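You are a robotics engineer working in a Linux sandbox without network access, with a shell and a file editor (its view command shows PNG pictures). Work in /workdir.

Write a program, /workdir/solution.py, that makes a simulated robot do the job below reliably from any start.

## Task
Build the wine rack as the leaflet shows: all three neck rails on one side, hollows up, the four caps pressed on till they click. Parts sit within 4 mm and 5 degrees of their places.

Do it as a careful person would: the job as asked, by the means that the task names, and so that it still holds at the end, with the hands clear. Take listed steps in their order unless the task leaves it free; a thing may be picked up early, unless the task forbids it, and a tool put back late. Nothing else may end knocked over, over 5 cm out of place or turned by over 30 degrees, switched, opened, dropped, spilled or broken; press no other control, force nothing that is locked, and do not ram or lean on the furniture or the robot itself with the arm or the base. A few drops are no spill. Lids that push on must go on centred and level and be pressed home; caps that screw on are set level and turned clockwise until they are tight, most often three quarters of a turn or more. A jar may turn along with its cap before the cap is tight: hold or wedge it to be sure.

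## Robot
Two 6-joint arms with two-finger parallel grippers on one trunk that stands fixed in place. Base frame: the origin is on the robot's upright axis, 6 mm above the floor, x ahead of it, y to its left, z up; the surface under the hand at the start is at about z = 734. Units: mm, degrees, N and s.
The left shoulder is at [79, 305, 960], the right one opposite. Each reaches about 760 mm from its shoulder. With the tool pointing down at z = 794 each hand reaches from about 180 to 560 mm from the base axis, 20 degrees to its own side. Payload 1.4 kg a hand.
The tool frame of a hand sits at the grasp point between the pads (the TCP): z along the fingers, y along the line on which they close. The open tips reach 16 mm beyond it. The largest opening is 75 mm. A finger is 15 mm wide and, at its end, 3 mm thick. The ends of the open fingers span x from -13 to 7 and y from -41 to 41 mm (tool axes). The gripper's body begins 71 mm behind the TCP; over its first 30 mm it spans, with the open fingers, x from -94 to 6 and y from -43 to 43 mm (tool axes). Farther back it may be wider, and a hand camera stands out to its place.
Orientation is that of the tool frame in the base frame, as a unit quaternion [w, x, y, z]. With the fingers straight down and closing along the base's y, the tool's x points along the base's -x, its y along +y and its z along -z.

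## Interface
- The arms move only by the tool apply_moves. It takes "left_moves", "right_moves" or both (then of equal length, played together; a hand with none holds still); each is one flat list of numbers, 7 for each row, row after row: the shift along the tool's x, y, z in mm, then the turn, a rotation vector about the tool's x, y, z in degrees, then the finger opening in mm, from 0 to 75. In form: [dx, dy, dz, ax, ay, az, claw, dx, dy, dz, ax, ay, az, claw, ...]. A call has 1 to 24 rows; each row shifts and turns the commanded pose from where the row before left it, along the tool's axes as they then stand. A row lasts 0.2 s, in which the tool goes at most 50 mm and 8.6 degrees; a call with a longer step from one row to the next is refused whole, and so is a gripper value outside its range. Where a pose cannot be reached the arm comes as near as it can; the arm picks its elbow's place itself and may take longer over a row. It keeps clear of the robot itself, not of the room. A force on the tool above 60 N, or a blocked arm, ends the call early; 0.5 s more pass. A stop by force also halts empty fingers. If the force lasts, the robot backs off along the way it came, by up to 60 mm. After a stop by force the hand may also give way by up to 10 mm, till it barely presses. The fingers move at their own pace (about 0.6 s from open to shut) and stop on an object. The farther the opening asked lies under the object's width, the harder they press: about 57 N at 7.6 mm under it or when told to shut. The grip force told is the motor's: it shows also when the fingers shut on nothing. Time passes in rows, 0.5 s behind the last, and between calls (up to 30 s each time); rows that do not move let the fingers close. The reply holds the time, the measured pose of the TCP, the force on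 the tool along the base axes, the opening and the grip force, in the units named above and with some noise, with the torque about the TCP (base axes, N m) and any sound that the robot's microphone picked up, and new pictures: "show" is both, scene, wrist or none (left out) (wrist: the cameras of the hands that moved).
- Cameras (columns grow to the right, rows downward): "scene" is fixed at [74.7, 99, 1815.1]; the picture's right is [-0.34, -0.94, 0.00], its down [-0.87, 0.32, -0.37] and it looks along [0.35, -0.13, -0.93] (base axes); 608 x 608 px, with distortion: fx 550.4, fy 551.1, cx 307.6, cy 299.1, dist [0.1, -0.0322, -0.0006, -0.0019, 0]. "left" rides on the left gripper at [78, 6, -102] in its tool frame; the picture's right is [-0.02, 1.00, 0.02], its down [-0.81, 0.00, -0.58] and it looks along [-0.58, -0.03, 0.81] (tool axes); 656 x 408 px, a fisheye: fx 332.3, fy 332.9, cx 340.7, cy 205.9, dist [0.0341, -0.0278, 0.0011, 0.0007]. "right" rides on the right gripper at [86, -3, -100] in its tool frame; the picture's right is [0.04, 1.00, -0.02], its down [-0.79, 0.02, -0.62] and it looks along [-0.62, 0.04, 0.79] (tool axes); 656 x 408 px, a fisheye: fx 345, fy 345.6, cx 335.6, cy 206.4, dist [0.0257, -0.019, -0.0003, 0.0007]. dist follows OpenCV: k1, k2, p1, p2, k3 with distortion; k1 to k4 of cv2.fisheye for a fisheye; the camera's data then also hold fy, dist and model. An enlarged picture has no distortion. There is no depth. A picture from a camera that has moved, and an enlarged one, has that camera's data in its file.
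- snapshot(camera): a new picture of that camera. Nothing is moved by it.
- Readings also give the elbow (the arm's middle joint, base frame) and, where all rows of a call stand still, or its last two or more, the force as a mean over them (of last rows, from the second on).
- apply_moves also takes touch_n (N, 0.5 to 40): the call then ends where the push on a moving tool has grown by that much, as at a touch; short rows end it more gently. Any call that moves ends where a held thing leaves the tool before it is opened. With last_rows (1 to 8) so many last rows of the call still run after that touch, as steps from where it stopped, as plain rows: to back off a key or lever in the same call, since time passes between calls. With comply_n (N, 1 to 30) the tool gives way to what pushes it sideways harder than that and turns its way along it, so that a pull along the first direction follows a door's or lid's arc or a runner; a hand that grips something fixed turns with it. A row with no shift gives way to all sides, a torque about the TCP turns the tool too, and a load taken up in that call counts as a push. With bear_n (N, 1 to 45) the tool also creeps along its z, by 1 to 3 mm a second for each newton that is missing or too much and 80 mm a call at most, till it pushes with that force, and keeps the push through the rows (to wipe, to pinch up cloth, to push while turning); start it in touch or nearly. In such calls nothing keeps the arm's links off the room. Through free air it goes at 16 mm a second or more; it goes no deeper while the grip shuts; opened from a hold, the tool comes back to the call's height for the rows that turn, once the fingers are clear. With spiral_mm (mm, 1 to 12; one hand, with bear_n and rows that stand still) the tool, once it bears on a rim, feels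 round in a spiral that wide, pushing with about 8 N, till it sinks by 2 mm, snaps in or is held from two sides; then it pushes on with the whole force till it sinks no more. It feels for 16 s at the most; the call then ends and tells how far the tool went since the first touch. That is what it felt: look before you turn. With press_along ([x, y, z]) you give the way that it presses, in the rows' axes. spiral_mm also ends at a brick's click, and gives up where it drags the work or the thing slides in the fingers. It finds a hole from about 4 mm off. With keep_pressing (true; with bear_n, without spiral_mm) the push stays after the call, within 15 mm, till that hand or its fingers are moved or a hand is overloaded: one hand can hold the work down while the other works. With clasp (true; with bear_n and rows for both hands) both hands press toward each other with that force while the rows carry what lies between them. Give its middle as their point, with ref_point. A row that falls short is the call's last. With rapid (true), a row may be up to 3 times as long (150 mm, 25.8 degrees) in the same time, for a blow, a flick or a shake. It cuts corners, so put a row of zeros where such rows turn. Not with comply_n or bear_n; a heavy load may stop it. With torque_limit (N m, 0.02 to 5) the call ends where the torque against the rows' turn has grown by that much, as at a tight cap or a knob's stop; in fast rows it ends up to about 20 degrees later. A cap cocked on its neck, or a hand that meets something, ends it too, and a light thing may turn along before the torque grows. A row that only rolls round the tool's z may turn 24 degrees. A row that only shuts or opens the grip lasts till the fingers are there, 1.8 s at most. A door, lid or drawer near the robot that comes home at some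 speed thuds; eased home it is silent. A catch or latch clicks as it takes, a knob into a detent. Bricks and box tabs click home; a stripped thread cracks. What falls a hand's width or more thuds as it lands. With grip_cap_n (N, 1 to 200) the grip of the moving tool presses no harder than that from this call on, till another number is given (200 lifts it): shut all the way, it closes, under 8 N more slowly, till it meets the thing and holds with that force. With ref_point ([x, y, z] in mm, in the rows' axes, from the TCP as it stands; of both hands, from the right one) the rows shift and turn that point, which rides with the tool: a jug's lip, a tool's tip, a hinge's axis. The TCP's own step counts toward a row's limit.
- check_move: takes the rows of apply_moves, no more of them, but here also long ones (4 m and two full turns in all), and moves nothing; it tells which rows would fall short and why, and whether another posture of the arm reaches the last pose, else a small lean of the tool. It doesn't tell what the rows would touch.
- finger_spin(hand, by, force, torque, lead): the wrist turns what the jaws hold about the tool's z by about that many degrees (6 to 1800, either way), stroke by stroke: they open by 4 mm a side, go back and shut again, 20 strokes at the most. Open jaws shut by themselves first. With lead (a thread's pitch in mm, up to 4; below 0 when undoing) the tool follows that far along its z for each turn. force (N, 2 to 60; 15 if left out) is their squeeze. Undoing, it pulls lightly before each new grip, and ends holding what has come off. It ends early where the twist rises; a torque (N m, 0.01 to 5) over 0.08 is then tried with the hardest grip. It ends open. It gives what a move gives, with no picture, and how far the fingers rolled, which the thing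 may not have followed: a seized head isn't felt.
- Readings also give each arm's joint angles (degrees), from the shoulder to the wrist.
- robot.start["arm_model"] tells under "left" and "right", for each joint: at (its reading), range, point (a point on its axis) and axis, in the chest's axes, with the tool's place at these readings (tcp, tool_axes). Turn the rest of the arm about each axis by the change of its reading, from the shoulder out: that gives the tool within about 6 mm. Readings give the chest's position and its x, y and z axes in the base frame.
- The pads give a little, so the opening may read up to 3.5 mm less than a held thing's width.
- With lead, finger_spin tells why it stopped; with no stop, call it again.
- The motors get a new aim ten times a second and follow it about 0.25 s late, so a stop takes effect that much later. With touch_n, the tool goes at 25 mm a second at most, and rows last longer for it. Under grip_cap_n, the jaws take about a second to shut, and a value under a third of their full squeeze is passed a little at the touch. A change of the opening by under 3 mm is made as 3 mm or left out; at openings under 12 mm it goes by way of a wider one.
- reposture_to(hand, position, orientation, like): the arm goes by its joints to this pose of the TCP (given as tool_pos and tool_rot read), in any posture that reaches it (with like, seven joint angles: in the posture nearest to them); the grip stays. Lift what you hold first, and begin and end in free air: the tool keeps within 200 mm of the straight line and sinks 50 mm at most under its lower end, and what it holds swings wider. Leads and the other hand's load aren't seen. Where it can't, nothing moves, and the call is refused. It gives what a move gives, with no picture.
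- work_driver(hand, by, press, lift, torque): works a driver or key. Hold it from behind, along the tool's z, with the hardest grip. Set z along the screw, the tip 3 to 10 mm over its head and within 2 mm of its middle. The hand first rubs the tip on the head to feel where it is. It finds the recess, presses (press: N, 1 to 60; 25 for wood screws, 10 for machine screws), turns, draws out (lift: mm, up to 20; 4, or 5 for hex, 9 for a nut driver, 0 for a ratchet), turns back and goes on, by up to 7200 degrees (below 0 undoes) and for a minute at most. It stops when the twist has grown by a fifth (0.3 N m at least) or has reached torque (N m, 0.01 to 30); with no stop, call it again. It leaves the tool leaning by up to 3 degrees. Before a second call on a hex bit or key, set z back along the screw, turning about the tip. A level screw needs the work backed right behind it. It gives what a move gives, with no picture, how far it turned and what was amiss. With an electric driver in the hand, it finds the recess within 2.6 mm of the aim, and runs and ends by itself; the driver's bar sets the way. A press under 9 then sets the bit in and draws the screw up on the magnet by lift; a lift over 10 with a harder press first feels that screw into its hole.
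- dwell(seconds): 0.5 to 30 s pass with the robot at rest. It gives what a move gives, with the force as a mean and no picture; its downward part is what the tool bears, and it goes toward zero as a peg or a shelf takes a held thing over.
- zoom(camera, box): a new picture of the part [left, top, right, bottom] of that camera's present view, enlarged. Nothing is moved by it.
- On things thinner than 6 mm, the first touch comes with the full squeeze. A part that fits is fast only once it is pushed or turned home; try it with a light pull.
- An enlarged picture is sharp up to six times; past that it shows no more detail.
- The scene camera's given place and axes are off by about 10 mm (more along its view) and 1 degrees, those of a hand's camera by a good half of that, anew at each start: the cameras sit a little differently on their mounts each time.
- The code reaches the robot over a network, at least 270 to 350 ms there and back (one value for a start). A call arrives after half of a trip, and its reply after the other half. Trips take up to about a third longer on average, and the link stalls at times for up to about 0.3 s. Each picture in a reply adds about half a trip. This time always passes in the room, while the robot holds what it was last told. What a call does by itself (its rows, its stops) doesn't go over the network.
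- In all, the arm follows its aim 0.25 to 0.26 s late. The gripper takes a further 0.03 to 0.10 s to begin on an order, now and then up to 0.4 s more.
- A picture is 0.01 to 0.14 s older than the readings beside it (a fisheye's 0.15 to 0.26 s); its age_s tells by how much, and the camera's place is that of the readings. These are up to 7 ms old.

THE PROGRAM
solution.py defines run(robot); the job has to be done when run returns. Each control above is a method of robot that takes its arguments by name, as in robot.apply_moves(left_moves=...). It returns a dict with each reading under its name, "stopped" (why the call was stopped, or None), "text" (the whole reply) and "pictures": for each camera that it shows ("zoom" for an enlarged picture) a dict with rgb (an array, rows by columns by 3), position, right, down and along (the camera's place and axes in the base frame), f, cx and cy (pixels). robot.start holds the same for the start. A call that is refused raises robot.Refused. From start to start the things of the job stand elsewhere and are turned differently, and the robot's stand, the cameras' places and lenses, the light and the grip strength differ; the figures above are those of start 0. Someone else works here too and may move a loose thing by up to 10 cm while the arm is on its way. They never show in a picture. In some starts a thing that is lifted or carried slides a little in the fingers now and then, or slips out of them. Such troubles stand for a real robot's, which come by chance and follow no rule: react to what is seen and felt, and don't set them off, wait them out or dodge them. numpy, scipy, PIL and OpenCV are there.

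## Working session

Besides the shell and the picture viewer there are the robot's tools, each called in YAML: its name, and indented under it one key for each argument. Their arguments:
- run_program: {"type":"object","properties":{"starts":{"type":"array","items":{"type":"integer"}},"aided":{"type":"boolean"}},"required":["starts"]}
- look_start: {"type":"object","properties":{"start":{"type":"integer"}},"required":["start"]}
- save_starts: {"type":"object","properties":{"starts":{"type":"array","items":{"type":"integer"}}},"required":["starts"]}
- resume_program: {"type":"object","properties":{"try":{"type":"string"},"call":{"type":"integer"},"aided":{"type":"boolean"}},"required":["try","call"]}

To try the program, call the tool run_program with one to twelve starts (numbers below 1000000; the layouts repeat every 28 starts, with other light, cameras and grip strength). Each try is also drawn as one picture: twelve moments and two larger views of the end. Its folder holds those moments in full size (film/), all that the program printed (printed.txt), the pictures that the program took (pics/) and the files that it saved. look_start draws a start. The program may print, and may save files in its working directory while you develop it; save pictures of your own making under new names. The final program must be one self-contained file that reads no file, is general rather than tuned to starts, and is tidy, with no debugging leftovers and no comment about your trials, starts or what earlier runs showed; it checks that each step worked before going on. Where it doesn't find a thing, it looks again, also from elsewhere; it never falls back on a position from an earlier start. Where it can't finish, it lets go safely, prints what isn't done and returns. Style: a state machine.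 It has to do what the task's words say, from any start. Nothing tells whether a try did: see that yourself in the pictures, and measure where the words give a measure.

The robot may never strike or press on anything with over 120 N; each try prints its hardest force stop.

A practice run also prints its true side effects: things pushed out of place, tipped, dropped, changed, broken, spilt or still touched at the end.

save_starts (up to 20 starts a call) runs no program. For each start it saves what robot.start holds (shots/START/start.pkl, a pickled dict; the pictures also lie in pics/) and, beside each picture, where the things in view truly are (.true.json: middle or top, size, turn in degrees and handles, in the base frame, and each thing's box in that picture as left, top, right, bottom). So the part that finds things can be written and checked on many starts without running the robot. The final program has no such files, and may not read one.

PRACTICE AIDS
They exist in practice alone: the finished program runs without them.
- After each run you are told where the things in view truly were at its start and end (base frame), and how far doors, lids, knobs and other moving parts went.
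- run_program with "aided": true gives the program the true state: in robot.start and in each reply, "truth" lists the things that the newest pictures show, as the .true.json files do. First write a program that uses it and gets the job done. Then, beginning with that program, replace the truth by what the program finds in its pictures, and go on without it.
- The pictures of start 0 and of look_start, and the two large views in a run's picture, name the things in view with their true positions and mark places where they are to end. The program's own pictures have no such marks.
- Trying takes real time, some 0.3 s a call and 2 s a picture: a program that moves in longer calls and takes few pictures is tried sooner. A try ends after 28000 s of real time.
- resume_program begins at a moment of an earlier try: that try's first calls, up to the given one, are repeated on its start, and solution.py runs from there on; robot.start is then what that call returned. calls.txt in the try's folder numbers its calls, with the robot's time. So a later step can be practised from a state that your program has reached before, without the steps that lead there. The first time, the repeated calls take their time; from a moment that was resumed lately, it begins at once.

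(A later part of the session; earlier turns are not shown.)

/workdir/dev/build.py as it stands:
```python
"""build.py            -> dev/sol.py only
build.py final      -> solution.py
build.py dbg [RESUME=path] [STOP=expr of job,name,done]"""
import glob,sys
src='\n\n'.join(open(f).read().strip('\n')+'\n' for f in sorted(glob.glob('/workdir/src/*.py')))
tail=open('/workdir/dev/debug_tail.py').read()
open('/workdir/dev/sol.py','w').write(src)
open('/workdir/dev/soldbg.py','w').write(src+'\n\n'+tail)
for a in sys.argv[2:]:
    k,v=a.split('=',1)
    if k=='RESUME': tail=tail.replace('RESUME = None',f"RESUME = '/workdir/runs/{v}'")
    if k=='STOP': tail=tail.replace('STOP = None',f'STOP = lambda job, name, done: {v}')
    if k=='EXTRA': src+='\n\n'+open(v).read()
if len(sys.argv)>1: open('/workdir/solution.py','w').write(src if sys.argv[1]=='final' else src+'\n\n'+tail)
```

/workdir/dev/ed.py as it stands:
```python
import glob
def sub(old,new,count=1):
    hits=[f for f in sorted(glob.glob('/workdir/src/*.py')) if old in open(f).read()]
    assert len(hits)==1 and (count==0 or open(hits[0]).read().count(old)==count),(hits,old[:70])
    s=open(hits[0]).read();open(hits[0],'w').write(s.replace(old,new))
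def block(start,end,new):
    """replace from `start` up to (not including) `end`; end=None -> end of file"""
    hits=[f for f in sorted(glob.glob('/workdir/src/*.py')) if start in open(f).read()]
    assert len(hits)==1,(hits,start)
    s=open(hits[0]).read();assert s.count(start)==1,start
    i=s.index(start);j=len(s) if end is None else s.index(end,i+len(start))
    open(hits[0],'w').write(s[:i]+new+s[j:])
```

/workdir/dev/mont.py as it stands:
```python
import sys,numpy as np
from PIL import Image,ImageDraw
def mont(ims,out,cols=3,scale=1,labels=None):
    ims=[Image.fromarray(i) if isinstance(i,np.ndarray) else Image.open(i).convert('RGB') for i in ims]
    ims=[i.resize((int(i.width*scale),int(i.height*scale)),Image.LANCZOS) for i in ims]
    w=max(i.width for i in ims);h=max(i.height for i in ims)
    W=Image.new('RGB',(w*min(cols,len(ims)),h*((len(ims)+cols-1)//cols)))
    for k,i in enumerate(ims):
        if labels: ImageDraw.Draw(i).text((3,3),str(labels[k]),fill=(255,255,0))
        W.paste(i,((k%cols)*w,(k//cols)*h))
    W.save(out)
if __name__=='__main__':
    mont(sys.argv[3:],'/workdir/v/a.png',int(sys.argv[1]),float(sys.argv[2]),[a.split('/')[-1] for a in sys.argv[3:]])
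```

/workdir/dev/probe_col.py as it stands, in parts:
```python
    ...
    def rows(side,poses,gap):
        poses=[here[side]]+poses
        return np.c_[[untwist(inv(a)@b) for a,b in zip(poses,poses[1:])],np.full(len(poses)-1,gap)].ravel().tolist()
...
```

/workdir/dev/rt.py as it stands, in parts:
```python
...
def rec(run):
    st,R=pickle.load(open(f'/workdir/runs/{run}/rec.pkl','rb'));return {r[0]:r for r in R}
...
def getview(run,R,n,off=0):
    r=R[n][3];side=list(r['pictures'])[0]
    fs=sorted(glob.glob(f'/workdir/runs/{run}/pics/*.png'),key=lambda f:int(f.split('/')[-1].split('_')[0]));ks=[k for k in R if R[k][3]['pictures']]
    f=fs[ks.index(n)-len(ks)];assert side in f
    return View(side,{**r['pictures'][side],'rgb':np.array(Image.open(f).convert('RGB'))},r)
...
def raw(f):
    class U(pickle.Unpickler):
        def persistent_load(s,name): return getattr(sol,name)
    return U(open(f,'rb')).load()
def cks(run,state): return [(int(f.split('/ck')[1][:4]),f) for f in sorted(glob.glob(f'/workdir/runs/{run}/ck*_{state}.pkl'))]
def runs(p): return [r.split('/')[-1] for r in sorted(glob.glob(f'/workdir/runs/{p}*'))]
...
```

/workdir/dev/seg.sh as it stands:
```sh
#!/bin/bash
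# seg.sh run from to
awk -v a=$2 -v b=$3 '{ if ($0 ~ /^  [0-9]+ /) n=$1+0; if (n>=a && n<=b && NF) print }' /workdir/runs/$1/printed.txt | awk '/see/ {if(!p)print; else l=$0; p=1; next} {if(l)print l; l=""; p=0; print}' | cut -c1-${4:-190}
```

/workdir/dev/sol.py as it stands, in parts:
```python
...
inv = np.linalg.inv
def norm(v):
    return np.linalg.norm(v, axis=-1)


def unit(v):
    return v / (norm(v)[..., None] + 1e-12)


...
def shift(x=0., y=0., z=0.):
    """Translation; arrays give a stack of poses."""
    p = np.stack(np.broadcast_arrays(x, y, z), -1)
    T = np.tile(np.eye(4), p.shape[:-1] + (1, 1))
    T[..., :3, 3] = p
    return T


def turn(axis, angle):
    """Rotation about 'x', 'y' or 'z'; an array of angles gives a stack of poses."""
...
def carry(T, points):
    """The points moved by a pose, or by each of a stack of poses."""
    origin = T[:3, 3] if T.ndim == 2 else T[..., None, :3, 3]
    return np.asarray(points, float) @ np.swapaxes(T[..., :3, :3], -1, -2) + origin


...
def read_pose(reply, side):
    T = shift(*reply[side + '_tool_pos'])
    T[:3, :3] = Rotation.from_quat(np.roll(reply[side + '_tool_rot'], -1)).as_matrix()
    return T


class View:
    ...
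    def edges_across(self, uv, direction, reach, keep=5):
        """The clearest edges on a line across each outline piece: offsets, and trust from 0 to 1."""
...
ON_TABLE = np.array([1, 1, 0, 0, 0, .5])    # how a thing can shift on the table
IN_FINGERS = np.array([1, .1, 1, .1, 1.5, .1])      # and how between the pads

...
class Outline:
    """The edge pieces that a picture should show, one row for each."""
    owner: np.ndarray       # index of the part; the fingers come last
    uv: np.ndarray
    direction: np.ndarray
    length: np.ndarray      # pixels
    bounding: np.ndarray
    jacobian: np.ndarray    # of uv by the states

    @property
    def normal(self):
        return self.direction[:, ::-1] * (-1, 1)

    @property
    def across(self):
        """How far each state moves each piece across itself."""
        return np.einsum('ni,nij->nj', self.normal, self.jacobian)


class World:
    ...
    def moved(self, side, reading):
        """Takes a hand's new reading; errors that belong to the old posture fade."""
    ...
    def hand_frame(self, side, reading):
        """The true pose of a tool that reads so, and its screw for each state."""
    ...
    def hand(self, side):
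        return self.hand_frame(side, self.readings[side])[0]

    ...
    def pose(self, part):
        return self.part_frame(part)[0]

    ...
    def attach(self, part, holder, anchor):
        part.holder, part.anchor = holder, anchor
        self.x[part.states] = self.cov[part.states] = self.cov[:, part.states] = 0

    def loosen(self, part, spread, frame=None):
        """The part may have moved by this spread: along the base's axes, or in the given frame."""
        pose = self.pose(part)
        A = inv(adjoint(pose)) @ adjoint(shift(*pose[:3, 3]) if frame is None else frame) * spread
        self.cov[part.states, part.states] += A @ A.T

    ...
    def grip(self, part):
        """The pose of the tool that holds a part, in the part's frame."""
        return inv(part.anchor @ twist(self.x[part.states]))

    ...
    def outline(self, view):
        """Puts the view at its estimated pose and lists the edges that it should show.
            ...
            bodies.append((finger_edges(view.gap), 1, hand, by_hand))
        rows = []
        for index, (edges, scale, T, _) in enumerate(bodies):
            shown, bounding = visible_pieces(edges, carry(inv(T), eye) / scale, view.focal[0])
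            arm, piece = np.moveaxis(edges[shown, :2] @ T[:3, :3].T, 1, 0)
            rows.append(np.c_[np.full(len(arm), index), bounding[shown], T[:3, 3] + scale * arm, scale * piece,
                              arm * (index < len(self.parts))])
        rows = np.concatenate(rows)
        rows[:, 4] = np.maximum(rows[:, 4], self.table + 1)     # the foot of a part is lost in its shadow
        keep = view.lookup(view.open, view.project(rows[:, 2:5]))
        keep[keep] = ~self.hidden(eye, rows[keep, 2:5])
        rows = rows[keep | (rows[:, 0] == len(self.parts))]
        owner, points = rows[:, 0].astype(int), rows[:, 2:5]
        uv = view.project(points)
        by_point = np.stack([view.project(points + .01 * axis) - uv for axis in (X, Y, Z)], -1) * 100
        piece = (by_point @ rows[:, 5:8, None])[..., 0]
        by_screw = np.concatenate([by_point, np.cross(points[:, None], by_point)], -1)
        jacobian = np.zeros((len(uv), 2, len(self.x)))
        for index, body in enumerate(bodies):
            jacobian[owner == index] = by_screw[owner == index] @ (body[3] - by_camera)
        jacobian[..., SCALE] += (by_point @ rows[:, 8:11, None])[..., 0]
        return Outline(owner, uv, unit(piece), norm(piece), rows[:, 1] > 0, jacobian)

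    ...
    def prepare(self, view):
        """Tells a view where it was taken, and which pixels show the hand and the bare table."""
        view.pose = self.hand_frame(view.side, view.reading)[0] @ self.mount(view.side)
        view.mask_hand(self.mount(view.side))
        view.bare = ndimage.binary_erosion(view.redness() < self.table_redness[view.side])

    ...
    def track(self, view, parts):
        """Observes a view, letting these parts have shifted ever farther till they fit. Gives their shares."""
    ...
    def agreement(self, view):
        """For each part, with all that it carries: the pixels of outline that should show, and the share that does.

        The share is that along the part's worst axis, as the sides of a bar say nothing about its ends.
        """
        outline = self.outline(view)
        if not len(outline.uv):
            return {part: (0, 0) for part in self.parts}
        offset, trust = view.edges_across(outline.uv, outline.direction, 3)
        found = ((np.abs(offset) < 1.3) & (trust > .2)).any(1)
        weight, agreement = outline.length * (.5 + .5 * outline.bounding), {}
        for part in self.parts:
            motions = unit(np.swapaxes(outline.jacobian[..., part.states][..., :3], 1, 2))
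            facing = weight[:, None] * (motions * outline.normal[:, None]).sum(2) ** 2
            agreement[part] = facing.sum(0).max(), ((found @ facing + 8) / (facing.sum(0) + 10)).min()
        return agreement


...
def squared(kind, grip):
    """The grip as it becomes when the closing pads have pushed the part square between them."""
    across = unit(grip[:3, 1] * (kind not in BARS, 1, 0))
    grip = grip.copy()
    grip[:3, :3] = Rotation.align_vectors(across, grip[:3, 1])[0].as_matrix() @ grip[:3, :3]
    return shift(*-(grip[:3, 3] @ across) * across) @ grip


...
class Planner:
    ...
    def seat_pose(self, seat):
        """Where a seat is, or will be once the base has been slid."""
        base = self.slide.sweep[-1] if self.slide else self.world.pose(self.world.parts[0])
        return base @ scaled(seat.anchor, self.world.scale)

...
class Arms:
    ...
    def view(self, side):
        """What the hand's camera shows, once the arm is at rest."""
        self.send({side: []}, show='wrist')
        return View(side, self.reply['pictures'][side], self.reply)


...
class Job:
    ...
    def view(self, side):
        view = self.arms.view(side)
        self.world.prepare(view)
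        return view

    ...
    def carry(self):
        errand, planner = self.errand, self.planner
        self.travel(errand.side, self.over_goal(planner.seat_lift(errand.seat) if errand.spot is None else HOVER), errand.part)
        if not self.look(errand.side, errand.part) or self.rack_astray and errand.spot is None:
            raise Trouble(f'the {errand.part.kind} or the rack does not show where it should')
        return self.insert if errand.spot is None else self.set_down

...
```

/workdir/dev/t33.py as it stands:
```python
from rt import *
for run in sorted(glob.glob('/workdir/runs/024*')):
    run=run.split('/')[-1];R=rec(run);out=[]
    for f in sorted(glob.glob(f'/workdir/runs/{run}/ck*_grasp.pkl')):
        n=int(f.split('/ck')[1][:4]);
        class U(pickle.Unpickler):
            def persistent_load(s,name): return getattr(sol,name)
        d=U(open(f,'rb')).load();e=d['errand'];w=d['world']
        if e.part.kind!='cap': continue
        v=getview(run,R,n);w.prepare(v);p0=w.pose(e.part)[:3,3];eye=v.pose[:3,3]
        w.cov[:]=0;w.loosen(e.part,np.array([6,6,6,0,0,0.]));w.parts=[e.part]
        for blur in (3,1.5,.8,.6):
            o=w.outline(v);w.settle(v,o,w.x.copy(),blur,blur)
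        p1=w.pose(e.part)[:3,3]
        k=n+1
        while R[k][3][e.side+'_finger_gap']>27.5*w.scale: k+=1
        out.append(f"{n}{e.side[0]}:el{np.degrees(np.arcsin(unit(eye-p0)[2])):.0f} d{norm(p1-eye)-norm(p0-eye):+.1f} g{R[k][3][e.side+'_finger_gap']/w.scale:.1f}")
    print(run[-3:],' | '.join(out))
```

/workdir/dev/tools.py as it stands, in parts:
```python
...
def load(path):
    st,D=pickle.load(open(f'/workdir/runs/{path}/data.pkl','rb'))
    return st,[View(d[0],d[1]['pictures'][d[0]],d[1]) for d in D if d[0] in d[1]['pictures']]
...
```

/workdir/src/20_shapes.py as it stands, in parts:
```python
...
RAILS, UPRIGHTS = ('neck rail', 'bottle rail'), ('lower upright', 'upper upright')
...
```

View /workdir/v/a.png

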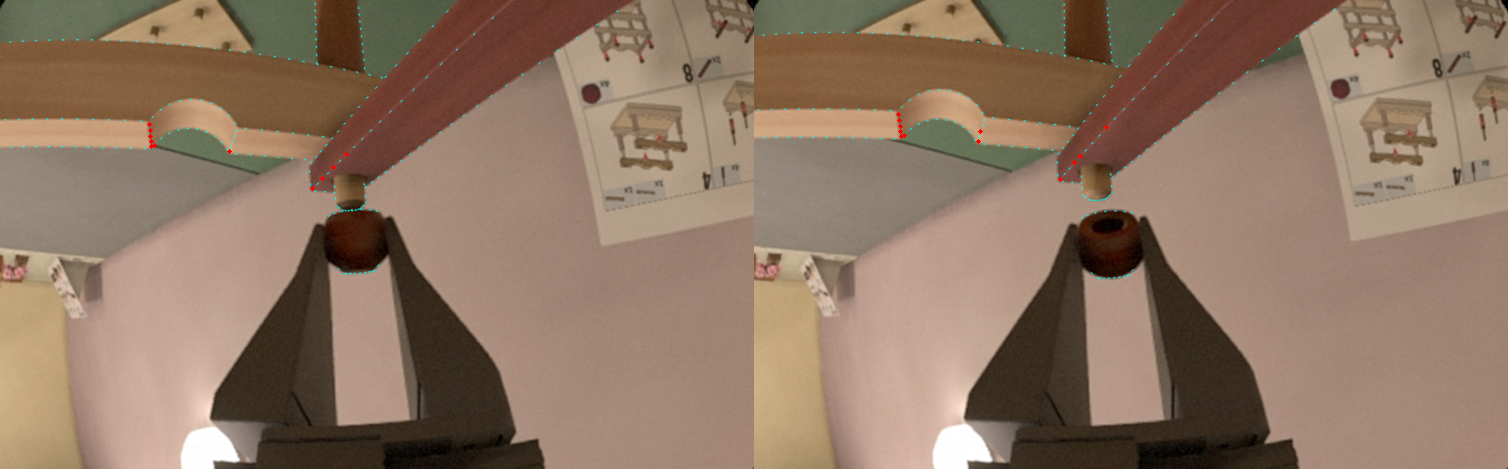

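```bash
cd /workdir/dev && python - <<'EOF'
from ed import *
sub("""        rows[:, 4] = np.maximum(rows[:, 4], self.table + 1)     # the foot of a part is lost in its shadow
""","""        pale = np.array([part.kind != 'cap' for part in self.parts] + [False])[rows[:, 0].astype(int)]
        rows[pale, 4] = np.maximum(rows[pale, 4], self.table + 1)     # their feet are lost in their shadows
""")
EOF
python build.py; python t33.py | cut -c1-150 | head -4; cat > t35.py <<'EOF'
from rt import *
D=[]
for run in runs(sys.argv[1]):
    R=rec(run);C=cks(run,'choose');P=cks(run,'press');I=cks(run,'insert')
    for n,f in cks(run,'grasp'):
        m,g=[c for c in C if c[0]>n][0];pr=[p for p in P if n<p[0]<m]
        if len(pr)!=1 or not any('snap' in R[k][3]['text'] for k in range(n,m)): continue
        d=raw(f);e=d['errand'];w=d['world'];s=e.side
        k=n+1
        while R[k][3][s+'_finger_gap']>27.5*w.scale: k+=1
        w.moved(s,read_pose(R[k][3],s));down=w.hand(s);w.attach(e.part,s,inv(squared('cap',inv(w.pose(e.part))@down)))
        est=[inv(w.grip(e.part))[:3,3]]
        dd=raw(pr[0][1]);est.append(inv(dd['world'].grip(dd['errand'].part))[:3,3])
        V=[getview(run,R,j) for j in range(k,pr[0][0]+1) if R[j][3]['pictures']]
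        for sp in ([1,.3,1,.5,1,.5],[2,.3,2,.5,1,.5]):
            w2,p2,b2=copy.deepcopy((w,e.part,d['base']));w2.loosen(p2,np.array(sp),down)
            for v in V: w2.prepare(v);w2.track(v,[p2,b2])
            est.append(inv(w2.grip(p2))[:3,3])
        d3=raw(g);w3=d3['world'];j=m
        while R[j][3][s+'_finger_gap']>27.5*w.scale: j-=1
        H=w3.hand_frame(s,read_pose(R[j][3],s))[0];goal=d3['planner'].seat_pose(d3['errand'].seat)[:3,3]
        u=unit(np.cross(H[:3,1],Z));err=np.array([[(carry(H,p)-goal)@a for a in (u,H[:3,1],Z)] for p in est]);D.append(np.r_[np.degrees(np.arcsin(-H[2,0])),err[:,0],err[-1,1],err[:,2]])
D=np.array(D);print(D[np.argsort(D[:,0])].round(1));print(D.mean(0),D.std(0))
EOF
python t35.py 024
```

```text
112 588r:el27 d-0.6 g23.9 | 615r:el41 d+0.4 g24.1 | 646r:el31 d-0.3 g23.9 | 673r:el41 d-0.1 g23.9
113 42r:el52 d-0.5 g24.8 | 61r:el53 d-0.9 g24.8 | 584r:el24 d-1.2 g24.3 | 614r:el43 d+0.2 g24.8 | 639r:el24 d-1.5 g24.8 | 666r:el43 d-0.5 g24.8
114 72r:el69 d+0.4 g24.3 | 95l:el21 d-1.5 g24.3 | 119l:el24 d-2.0 g24.3
115 99r:el21 d-0.8 g23.2 | 133r:el20 d-0.4 g18.6 | 683r:el29 d+0.3 g24.7 | 715r:el48 d-0.1 g24.7 | 740r:el39 d-0.4 g24.3Traceback (most recent call last):
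  File "/workdir/dev/t35.py", line 6, in <module>
    m,g=[c for c in C if c[0]>n][0];pr=[p for p in P if n<p[0]<m]
        ~~~~~~~~~~~~~~~~~~~~~~~~^^^
IndexError: list index out of range
```

```bash
cd /workdir/dev && sed -i 's/m,g=\[c for c in C if c\[0\]>n\]\[0\]/m,g=([c for c in C if c[0]>n]+[(0,0)])[0]/' t35.py && python t35.py 024
```

```text
[[-26.7  -0.9   0.6   0.4   0.4   1.2   0.4  -0.7   0.1   0.1]
 [-24.2   0.5   1.6   1.4   1.4  -0.5   2.2  -2.4  -0.1  -0.3]
 [ 14.6   3.7   3.7   2.2   2.    1.5   0.7   0.5   1.3   1.5]
 [ 19.    2.3   2.2   0.2   0.2   0.7   3.7   3.3   5.2   5.2]
 [ 19.    1.    1.1   0.7  -0.5   1.6   1.8   1.9   3.    2.5]
 [ 19.9  -0.9  -0.6  -1.6  -1.7   0.    0.8   1.    1.4   1.5]
 [ 20.5  -1.2  -0.7  -1.9  -1.9  -1.    0.7   0.6   1.1   1.2]
 [ 24.    2.3   2.8   2.2   2.1  -0.1   0.5   0.7   1.    1. ]
 [ 24.6   1.8   2.    1.8   1.8  -0.    1.7   1.7   1.8   1.8]
 [ 24.7  -1.7  -1.7  -1.   -0.9   1.8   1.8   2.1   1.9   1.9]
 [ 25.1   1.8   1.8   1.5   1.4  -0.7   0.7   0.8   1.    1. ]
 [ 25.1   1.    1.3   0.1   0.    1.    2.2   2.9   3.3   3.3]
 [ 25.2   2.4   2.    1.    0.9  -0.6   0.9   0.4   0.8   0.9]
 [ 29.5   1.5   1.4   0.7   0.6   0.8   0.8   1.    1.2   1.2]
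 [ 29.6   1.2   1.3   0.9   0.8  -1.5   1.5   1.3   1.5   1.5]
 [ 30.    0.1   0.1   0.3   0.3   0.7   0.6   1.3   1.2   1.2]
 [ 30.8   2.3   1.8   0.6   0.4  -0.4   1.4   1.1   1.4   1.5]
 [ 34.5  -0.3  -0.2   0.2   0.2   0.9   0.5   1.3   1.2   1.2]
 [ 34.5   1.2   0.8   0.8   0.7  -0.2   2.7   2.7   2.7   2.7]
 [ 35.2   2.4   2.1   1.1   0.9   0.6   2.6   2.3   2.5   2.5]
 [ 35.2   1.3   0.5  -0.6  -0.7   0.2   5.    4.7   4.9   5. ]
 [ 35.5  -0.   -0.4  -0.5  -0.7   0.5   1.9   2.8   2.7   2.8]
 [ 35.8   2.3   2.1   1.6   1.5  -1.    0.9   0.6   0.7   0.8]
 [ 39.6   1.7   1.5  -1.6  -2.6  -1.    2.5   2.8   3.1   3.3]
 [ 39.6   1.6   1.5   1.3   1.3   1.1   3.    3.2   3.3   3.3]
 [ 39.9   3.    2.8   2.1   1.9  -0.1   0.8   0.9   1.1   1.1]
 [ 40.    1.2   0.9  -0.3  -0.9   1.    1.3   1.7   1.8   1.9]
 [ 40.4   1.3   1.1   0.4   0.3   0.2   0.7   0.4   0.4   0.5]
 [ 40.4  -0.6  -1.   -1.3  -1.4  -0.8   1.2   1.3   1.3   1.3]
 [ 40.7   0.7   0.4  -0.3  -0.5   1.    2.    1.9   1.9   2. ]
 [ 40.7   0.5   0.1  -0.5  -0.8  -1.9   1.    1.4   1.4   1.5]
 [ 40.9  -0.9  -1.3  -1.7  -1.9  -1.5   1.3   1.3   1.3   1.4]
 [ 41.1   1.2   0.7   1.    1.   -0.8   1.3   1.2   1.2   1.2]
 [ 41.3  -0.9  -1.2  -1.9  -2.   -0.5   0.9   0.8   0.8   0.9]
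 [ 41.7  -0.9  -1.5  -2.5  -2.7   0.4   1.8   1.4   1.5   1.5]]
[28.79  0.91  0.83  0.19  0.02  0.08  1.53  1.43  1.74  1.76] [15.53  1.33  1.31  1.26  1.32  0.94  0.99  1.22  1.16  1.17]
```

```bash
cd /workdir/dev && python - <<'EOF'
from ed import *
sub("""    length: np.ndarray      # pixels
""","""    length: np.ndarray      # pixels
    zoom: np.ndarray        # pixels for each mm
""")
sub("""        return Outline(owner, uv, unit(piece), norm(piece), rows[:, 1] > 0, jacobian)""",
"""        return Outline(owner, uv, unit(piece), norm(piece), view.focal[0] / norm(points - eye), rows[:, 1] > 0, jacobian)""")
sub("""        offset, trust = view.edges_across(outline.uv, outline.direction, 3)
        found = ((np.abs(offset) < 1.3) & (trust > .2)).any(1)
""","""        offset, trust = view.edges_across(outline.uv, outline.direction, 3)
        found = ((np.abs(offset).T < np.maximum(1.3, .5 * outline.zoom)) & (trust.T > .1 + .1 * outline.bounding)).any(0)
""")
EOF
python build.py; cat > t36.py <<'EOF'
# held parts: unchanged, and slipped
from rt import *
rng=np.random.default_rng(1);out=[]
for run in runs('024')[int(sys.argv[1])::2]:
    R=rec(run);C=cks(run,'choose')+cks(run,'recover')
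    for n,f in cks(run,'insert'):
        if run[-3:]=='114' and n>540 or run[-3:]=='123' and 650<n<690: continue
        d=raw(f);e=d['errand'];w=d['world'];s=e.side;k=e.part.kind
        if k in UPRIGHTS and rng.random()<.5: continue
        m=min(c[0] for c in C if c[0]>n)
        V=[(j,getview(run,R,j)) for j in range(n+1,m+1) if R[j][3]['pictures'] and abs(R[j][3][s+'_finger_gap']-R[n][3][s+'_finger_gap'])<2]
        if not V: continue
        key=np.array([[x,0,0] for x in ((-112,112) if k in RAILS else (-80,80) if k=='side tie' else (0,))])
        g0=inv(w.grip(e.part));err=lambda w,p:norm((carry(inv(g0)@inv(w.grip(p)),key)-key)[:,:2]).max()
        w2,p2,b2=copy.deepcopy((w,e.part,d['base']));a=rng.uniform(0,6.3);mag=rng.uniform(0,12);rot=rng.normal()*6
        p2.anchor=shift(mag*np.cos(a),0,mag*np.sin(a)*.6)@turn('y',rot)@p2.anchor;e0=err(w2,p2);w2.prepare(V[0][1]);sh=w2.track(V[0][1],[p2,b2])
        out.append(('slip',run,V[0][0],k,sh[0],sh[1],err(w2,p2),e0))
        for j,v in V:
            w.prepare(v);sh=w.track(v,[e.part,d['base']]);out.append(('same',run,j,k,sh[0],sh[1],err(w,e.part),0))
pickle.dump(out,open(f'/tmp/o{sys.argv[1]}.pkl','wb'))
EOF
cat > t36s.py <<'EOF'
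from tools import *
O=sum((pickle.load(open(f'/tmp/o{i}.pkl','rb')) for i in (0,1)),[])
for mode in sorted({o[0] for o in O}):
  for k in ('neck rail','bottle rail','upright','side tie','cap'):
    L=[o for o in O if o[0]==mode and o[3].endswith(k)];A=np.array([o[4:] for o in L])
    bad=(A[:,2]>2)
    print(mode,k,len(A),'good shares',np.percentile(A[~bad,0],[0,5,50]) if (~bad).any() else '','rack',A[:,1].min().round(2),'err',np.percentile(A[:,2],[50,90]),'bad:',*[f'{o[1][-3:]}#{o[2]}({o[4]:.2f},{o[7]:.0f}>{o[6]:.0f})' for o in sorted(L,key=lambda o:-o[4]) if o[6]>2][:7],bad.sum())
EOF
time (python t36.py 0 & python t36.py 1; wait); python t36s.py
```

```text
same neck rail 61 good shares [0.54 0.79 0.95] rack 0.86 err [0.23 0.6 ] bad: 0
same bottle rail 62 good shares [0.68 0.83 0.97] rack 0.76 err [0.22 0.64] bad: 122#167(0.82,0>5) 122#186(0.77,0>4) 2
same upright 70 good shares [0.88 0.93 0.97] rack 0.77 err [0.1  0.23] bad: 0
same side tie 36 good shares [0.87 0.87 0.94] rack 0.84 err [0.19 0.59] bad: 0
same cap 36 good shares [0.69 0.81 0.93] rack 0.82 err [0.56 1.16] bad: 125#642(0.93,0>2) 1
slip neck rail 31 good shares [0.45 0.55 0.93] rack 0.86 err [0.54 2.3 ] bad: 121#534(0.81,1>2) 118#488(0.80,3>4) 114#372(0.79,3>3) 113#478(0.59,13>5) 4
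slip bottle rail 31 good shares [0.68 0.85 0.97] rack 0.89 err [0.54 2.07] bad: 121#506(0.85,3>5) 112#483(0.80,13>3) 123#308(0.78,3>2) 113#508(0.37,3>9) 4
slip upright 35 good shares [0.76 0.84 0.97] rack 0.77 err [0.16 0.68] bad: 0
slip side tie 18 good shares [0.75 0.86 0.95] rack 0.91 err [0.89 4.58] bad: 118#544(0.96,9>6) 117#638(0.95,9>5) 121#593(0.93,4>4) 122#610(0.61,4>4) 4
slip cap 36 good shares [0.79 0.83 0.93] rack 0.82 err [1.59 2.54] bad: 113#600(0.95,5>3) 118#572(0.94,4>3) 123#709(0.92,2>3) 113#655(0.90,2>2) 121#719(0.87,3>3) 112#627(0.87,4>2) 125#642(0.85,5>5) 10
real	1m0.216s
user	1m48.751s
sys	0m0.862s
```

```bash
cd /workdir/dev && python - <<'EOF'
from ed import *
sub("IN_FINGERS = np.array([1, .1, 1, .1, 1.5, .1])","IN_FINGERS = np.array([1, .1, 1, .2, 1.5, .2])")
EOF
python build.py; (python t36.py 0 & python t36.py 1; wait); python t36s.py; cat > t37.py <<'EOF'
# parts on the table / after release: unchanged, and moved
from rt import *
rng=np.random.default_rng(1);out=[]
for run in runs('024')[int(sys.argv[1])::2]:
    R=rec(run)
    for st in ('grasp','choose'):
      for n,f in cks(run,st):
        if run[-3:]=='114' and n>530 or not R[n][3]['pictures']: continue
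        d=raw(f);e=d['errand'];w=d['world']
        if not e or e.part not in w.parts: continue
        k=e.part.kind;v=getview(run,R,n);T0=w.pose(e.part);H0=w.hand(v.side)
        err=lambda w,p:norm((inv(w.hand(v.side))@w.pose(p)-inv(H0)@T0)[:3,3])
        if st=='grasp':
            w2,p2,b2=copy.deepcopy((w,e.part,d['base']));a=rng.choice([0,np.pi,rng.uniform(0,6.3)]);mag=rng.uniform(5,100)
            p2.anchor=p2.anchor@shift(mag*np.cos(a),mag*np.sin(a));P0=w2.pose(p2);w2.prepare(v);sh=w2.track(v,[p2,b2])
            out.append(('moved',run,n,k,sh[0],sh[1],err(w2,p2)*(norm((w2.pose(p2)-P0)[:3,3])<8),mag))
        w.prepare(v);sh=w.track(v,[e.part,d['base']]);out.append((st,run,n,k,sh[0],sh[1],err(w,e.part),0))
pickle.dump(out,open(f'/tmp/o{sys.argv[1]}.pkl','wb'))
EOF
(python t37.py 0 & python t37.py 1; wait); python t36s.py
```

```text
same neck rail 61 good shares [0.54 0.79 0.96] rack 0.86 err [0.26 0.6 ] bad: 0
same bottle rail 62 good shares [0.68 0.81 0.97] rack 0.77 err [0.24 0.73] bad: 122#167(0.82,0>5) 122#186(0.77,0>4) 2
same upright 70 good shares [0.88 0.93 0.97] rack 0.77 err [0.1  0.25] bad: 0
same side tie 36 good shares [0.87 0.87 0.94] rack 0.84 err [0.19 0.58] bad: 0
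same cap 36 good shares [0.77 0.81 0.93] rack 0.82 err [0.52 1.15] bad: 125#642(0.93,0>2) 1
slip neck rail 31 good shares [0.49 0.58 0.95] rack 0.86 err [0.55 2.95] bad: 112#111(0.93,10>3) 118#488(0.86,3>4) 114#372(0.79,3>3) 117#374(0.70,10>5) 113#478(0.67,13>4) 5
slip bottle rail 31 good shares [0.68 0.85 0.97] rack 0.88 err [0.55 2.56] bad: 123#134(0.95,5>3) 112#483(0.79,13>3) 123#308(0.78,3>2) 121#506(0.78,3>4) 113#508(0.37,3>6) 5
slip upright 35 good shares [0.76 0.86 0.97] rack 0.77 err [0.15 0.69] bad: 0
slip side tie 18 good shares [0.75 0.85 0.95] rack 0.91 err [0.91 4.65] bad: 118#544(0.96,9>6) 117#638(0.95,9>5) 121#593(0.93,4>5) 122#572(0.70,2>3) 122#610(0.55,4>4) 5
slip cap 36 good shares [0.79 0.83 0.93] rack 0.82 err [1.59 2.57] bad: 113#600(0.95,5>3) 118#572(0.94,4>3) 123#709(0.92,2>3) 113#655(0.90,2>2) 121#719(0.87,3>3) 112#627(0.87,4>2) 125#642(0.85,5>5) 10
choose neck rail 36 good shares [0.52 0.61 0.9 ] rack 0.8 err [0.07 0.17] bad: 0
choose bottle rail 35 good shares [0.79 0.82 0.92] rack 0.8 err [0.08 0.15] bad: 0
choose upright 81 good shares [0.91 0.93 0.97] rack 0.37 err [0.06 0.17] bad: 0
choose side tie 22 good shares [0.83 0.87 0.91] rack 0.8 err [0.05 0.14] bad: 0
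choose cap 44 good shares [0.62 0.74 0.91] rack 0.8 err [0.14 0.36] bad: 123#692(0.98,0>3) 1
grasp neck rail 37 good shares [0.69 0.79 0.9 ] rack 0.8 err [0.04 0.13] bad: 0
grasp bottle rail 35 good shares [0.69 0.79 0.94] rack 0.79 err [0.04 0.14] bad: 0
grasp upright 80 good shares [0.74 0.88 0.97] rack 0.77 err [0.04 0.07] bad: 0
grasp side tie 22 good shares [0.85 0.9  0.95] rack 0.77 err [0.09 0.21] bad: 0
grasp cap 51 good shares [0.89 0.91 0.98] rack 0.74 err [0.17 0.74] bad: 0
moved neck rail 37 good shares [0.16 0.34 0.82] rack 0.8 err [ 0.   85.25] bad: 117#360(0.66,74>73) 123#265(0.63,96>97) 113#306(0.61,96>97) 114#356(0.58,78>80) 123#94(0.58,59>66) 112#324(0.48,96>94) 118#127(0.47,74>71) 13
moved bottle rail 35 good shares [0.11 0.27 0.85] rack 0.79 err [ 0.   75.27] bad: 125#169(0.54,30>34) 115#599(0.49,87>95) 115#222(0.44,90>85) 114#207(0.33,97>96) 121#146(0.32,94>102) 113#334(0.30,31>31) 113#116(0.16,44>46) 8
moved upright 80 good shares [0.27 0.28 0.96] rack 0.77 err [ 0.   60.95] bad: 112#389(0.80,97>97) 114#316(0.79,89>86) 112#241(0.68,43>43) 112#189(0.50,36>40) 123#231(0.50,48>49) 115#253(0.50,61>62) 118#254(0.47,80>80) 15
moved side tie 22 good shares [0.15 0.38 0.95] rack 0.77 err [ 0.   84.77] bad: 115#628(0.41,82>81) 112#564(0.40,85>83) 121#579(0.31,87>84) 118#531(0.30,85>88) 122#559(0.27,55>60) 115#196(0.23,97>96) 113#554(0.17,77>77) 9
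moved cap 51 good shares [0.14 0.3  0.98] rack 0.74 err [ 0.   84.11] bad: 112#615(0.80,83>83) 117#130(0.25,87>86) 113#666(0.23,87>87) 115#133(0.22,84>84) 118#611(0.20,94>94) 115#740(0.20,71>71) 125#690(0.18,71>70) 16
```

```bash
cd /workdir/dev && for a in "117 141" "117 712" "117 795" "122 692" "125 618" "114 108" "125 81"; do set -- $a; ./seg.sh 024_start$1 $2 $2 150 | grep -v '^[A-Z]'; done; grep "REACH #70" ../runs/024_start117/printed.txt; grep "REACH #72" ../runs/024_start117/printed.txt;  ./seg.sh 024_start115 505 535 200 | grep -v -E '^  [0-9]+ [lr][12][0-9]'
```

```text
  141 r2 gap25.2 F[-0.1 0.2 -2.0] goal[387.6 -186.2 6.6 18.7 -8.6 -53.5] 
    see base(0,0.80)[-0.0 0.0 0.0 0.0 0.0 0.0] cap(42,0.38)[-0.0 0.0 0.0 0.0 -0.0 -0.0] low: s1.0535
  712 l2 gap43.4 F[-2.0 4.3 0.2] grip[1.8 0.4 -48.7 0.1 -0.0 0.9] 
    see base(0,0.80)[0.8 -0.7 0.0 -0.0 -0.0 0.2] cap(70,0.10)[1.6 -0.8 -0.0 0.0 -0.0 0.2] low: c20(70,0.10) s1.0529
    see base(0,0.80)[0.9 -0.7 0.2 -0.0 -0.0 0.2] cap(63,0.16)[2.6 -29.0 0.1 -0.0 -0.0 0.1] low: c20(63,0.16) s1.0529
  795 l2 gap25.7 F[2.0 -5.5 -1.2] goal[-482.2 -173.4 -276.6 -0.0 0.1 -58.9] 
    see base(0,0.80)[-0.0 0.0 -0.0 -0.0 0.0 -0.0] cap(44,0.45)[0.0 0.0 0.0 -0.0 -0.0 0.0] low: s1.0527
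  692 r2 gap24.4 F[0.2 -0.3 -1.9] goal[93.8 -206.9 -265.5 0.0 0.1 6.8] 
    see base(0,0.80)[0.0 -0.0 0.0 0.0 -0.0 0.0] cap(39,0.41)[0.0 0.0 0.0 0.0 -0.0 -0.0] low: s1.0056
  618 r2 gap22.3 F[0.3 0.0 -1.7] goal[-74.8 -402.5 -248.7 0.1 0.3 -27.4] 
    see base(0,0.80)[0.0 0.0 0.0 0.0 -0.0 -0.0] cap(41,0.30)[0.0 -0.0 0.0 0.0 -0.0 -0.0] low: s0.9379
  108 l2 gap23.9 F[6.2 -2.7 -1.6] goal[46.2 -610.1 6.9 -15.3 3.2 -19.3] 
    see base(0,0.80)[-0.0 0.0 0.0 -0.0 0.0 0.0] cap(43,0.21)[-0.0 0.0 0.0 -0.0 -0.0 -0.0] low: s0.9854
  81 l3 gap36.7 F[-3.7 -0.1 0.8] grip[0.1 3.6 -37.0 -0.1 0.1 -0.0] 
REACH #709 done 17 t2707 left cap cost 2 tilt 35 lean 0 at [1.2 6.7 19.0] from [331.0 -229.8 750.6] to seat [262.5 188.1 1037.0]
REACH #722 done 17 t2756 right cap cost 6 tilt 40 lean 0 at [-3.7 -6.4 18.6] from [328.1 -141.5 750.6] to seat [262.5 188.3 1037.0]
  505 r3 gap10.4 F[-2.7 -5.5 -0.9] goal[1.2 -0.6 1.0 0.1 -0.5 0.0] 
  506 r4 gap27.4 F[-2.2 -5.8 -1.4] goal[1.4 -0.5 1.3 0.1 -0.5 0.0] 
WITHDRAW #506 done 11 t1733 
  507 r5 gap27.4 F[-2.5 -6.8 -3.0] 
  508 r2 gap27.4 F[-2.0 -5.4 -2.5] 
    see base(1257,0.98)[-0.3 0.6 -0.1 -0.0 -0.0 -0.1] upper upright(431,0.98)[-0.3 0.4 0.5 -0.1 -0.0 -0.1] low: s0.9599
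CHOOSE #508 done 11 t1736 
REACH #508 done 11 t1740 right upper upright cost 1 tilt 15 lean 0 at [-4.8 0.0 90.1] from [517.8 -204.9 741.8] to seat [293.0 -53.4 883.4]
  511 r2 gap27.4 F[-4.2 -0.6 -0.4] grip[-12.8 -0.4 -46.2 -0.2 -0.2 0.3] 
    see base(462,0.76)[-0.5 -0.2 -0.9 0.0 0.1 0.2] upper upright(325,0.09)[-0.4 -0.9 -0.5 -0.1 -0.0 -0.0] low: u10(325,0.09) s0.9599
    see base(467,0.76)[-0.3 -0.3 -1.3 -0.0 0.1 0.2] upper upright(317,0.12)[-13.8 -21.2 -0.6 -0.1 -0.0 -0.0] low: u10(317,0.12) s0.9599
CHOOSE #511 done 11 t1754 
SEARCH #511 done 11 t1754 
  513 r4 gap75.1 F[-3.8 -0.2 -1.1] 
  514 r2 gap75.1 F[-3.8 -0.1 -0.5] 
    see base(0,0.80)[0.3 0.6 -0.1 0.0 0.0 0.1] low: s0.9599
  517 r2 gap75.1 F[2.9 -1.0 0.3] 
    see base(0,0.80)[-0.8 -0.5 -0.1 -0.0 0.0 -0.1] low: s0.9599
CHOOSE #517 done 11 t1769 
REACH #517 done 11 t1774 right upper upright cost 1 tilt 20 lean 0 at [-5.0 0.0 89.7] from [559.0 -286.2 741.7] to seat [293.8 -53.4 883.4]
  518 r4 gap27.4 F[0.5 0.5 -0.2] grip[216.7 -168.6 -136.7 20.8 9.2 79.9] 
  521 r2 gap27.4 F[-5.4 -0.3 -1.1] grip[-18.1 -0.8 -45.2 -0.2 -0.4 0.3] 
    see base(26,0.24)[0.3 1.7 -0.9 0.1 0.1 0.3] upper upright(347,0.97)[-2.2 1.2 -0.8 -0.2 0.0 0.2] low: s0.9599
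    see base(59,0.37)[5.3 -16.4 -1.0 0.1 0.1 8.8] upper upright(347,0.97)[-2.2 1.1 -0.9 -0.2 0.1 0.2] low: s0.9599
CHOOSE #521 done 11 t1787 
FIND_RACK #521 done 11 t1787 
  528 l4 gap75.1 F[-0.2 -0.6 0.2] 
  529 l2 gap75.1 F[-0.2 -0.7 0.2] 
    see base(2820,0.33)[0.1 -3.6 0.1 -0.0 -0.0 -1.7] low: b0(2820,0.33) b1(658,0.28) n3(479,0.21) b5(781,0.30) n6(226,0.25) u11(335,0.17) l12(157,0.30) u13(163,0.45) s0.9599
    see base(2559,0.96)[-0.9 17.9 -0.0 0.1 -0.0 -8.9] low: s0.9598
  535 r4 gap74.7 F[1.2 1.3 1.2] 
```

```bash
cd /workdir; wc -l src/*; ls runs | tail -30
```

```text
   19 src/00_head.py
  146 src/10_geometry.py
  176 src/20_shapes.py
  116 src/30_view.py
  338 src/40_world.py
  215 src/50_find.py
  413 src/60_plan.py
  109 src/70_arms.py
  382 src/80_job.py
 1914 total
012_start6
012_start7
012_start8
013_start0
013_start1
013_start2
014_start0
015_start0
015_start2
016_start0
016_start2
017_start12
017_start4
017_start9
018_start9
019_start9
020_start9
021_start9
022_start9
023_start9
024_start112
024_start113
024_start114
024_start115
024_start117
024_start118
024_start121
024_start122
024_start123
024_start125
```

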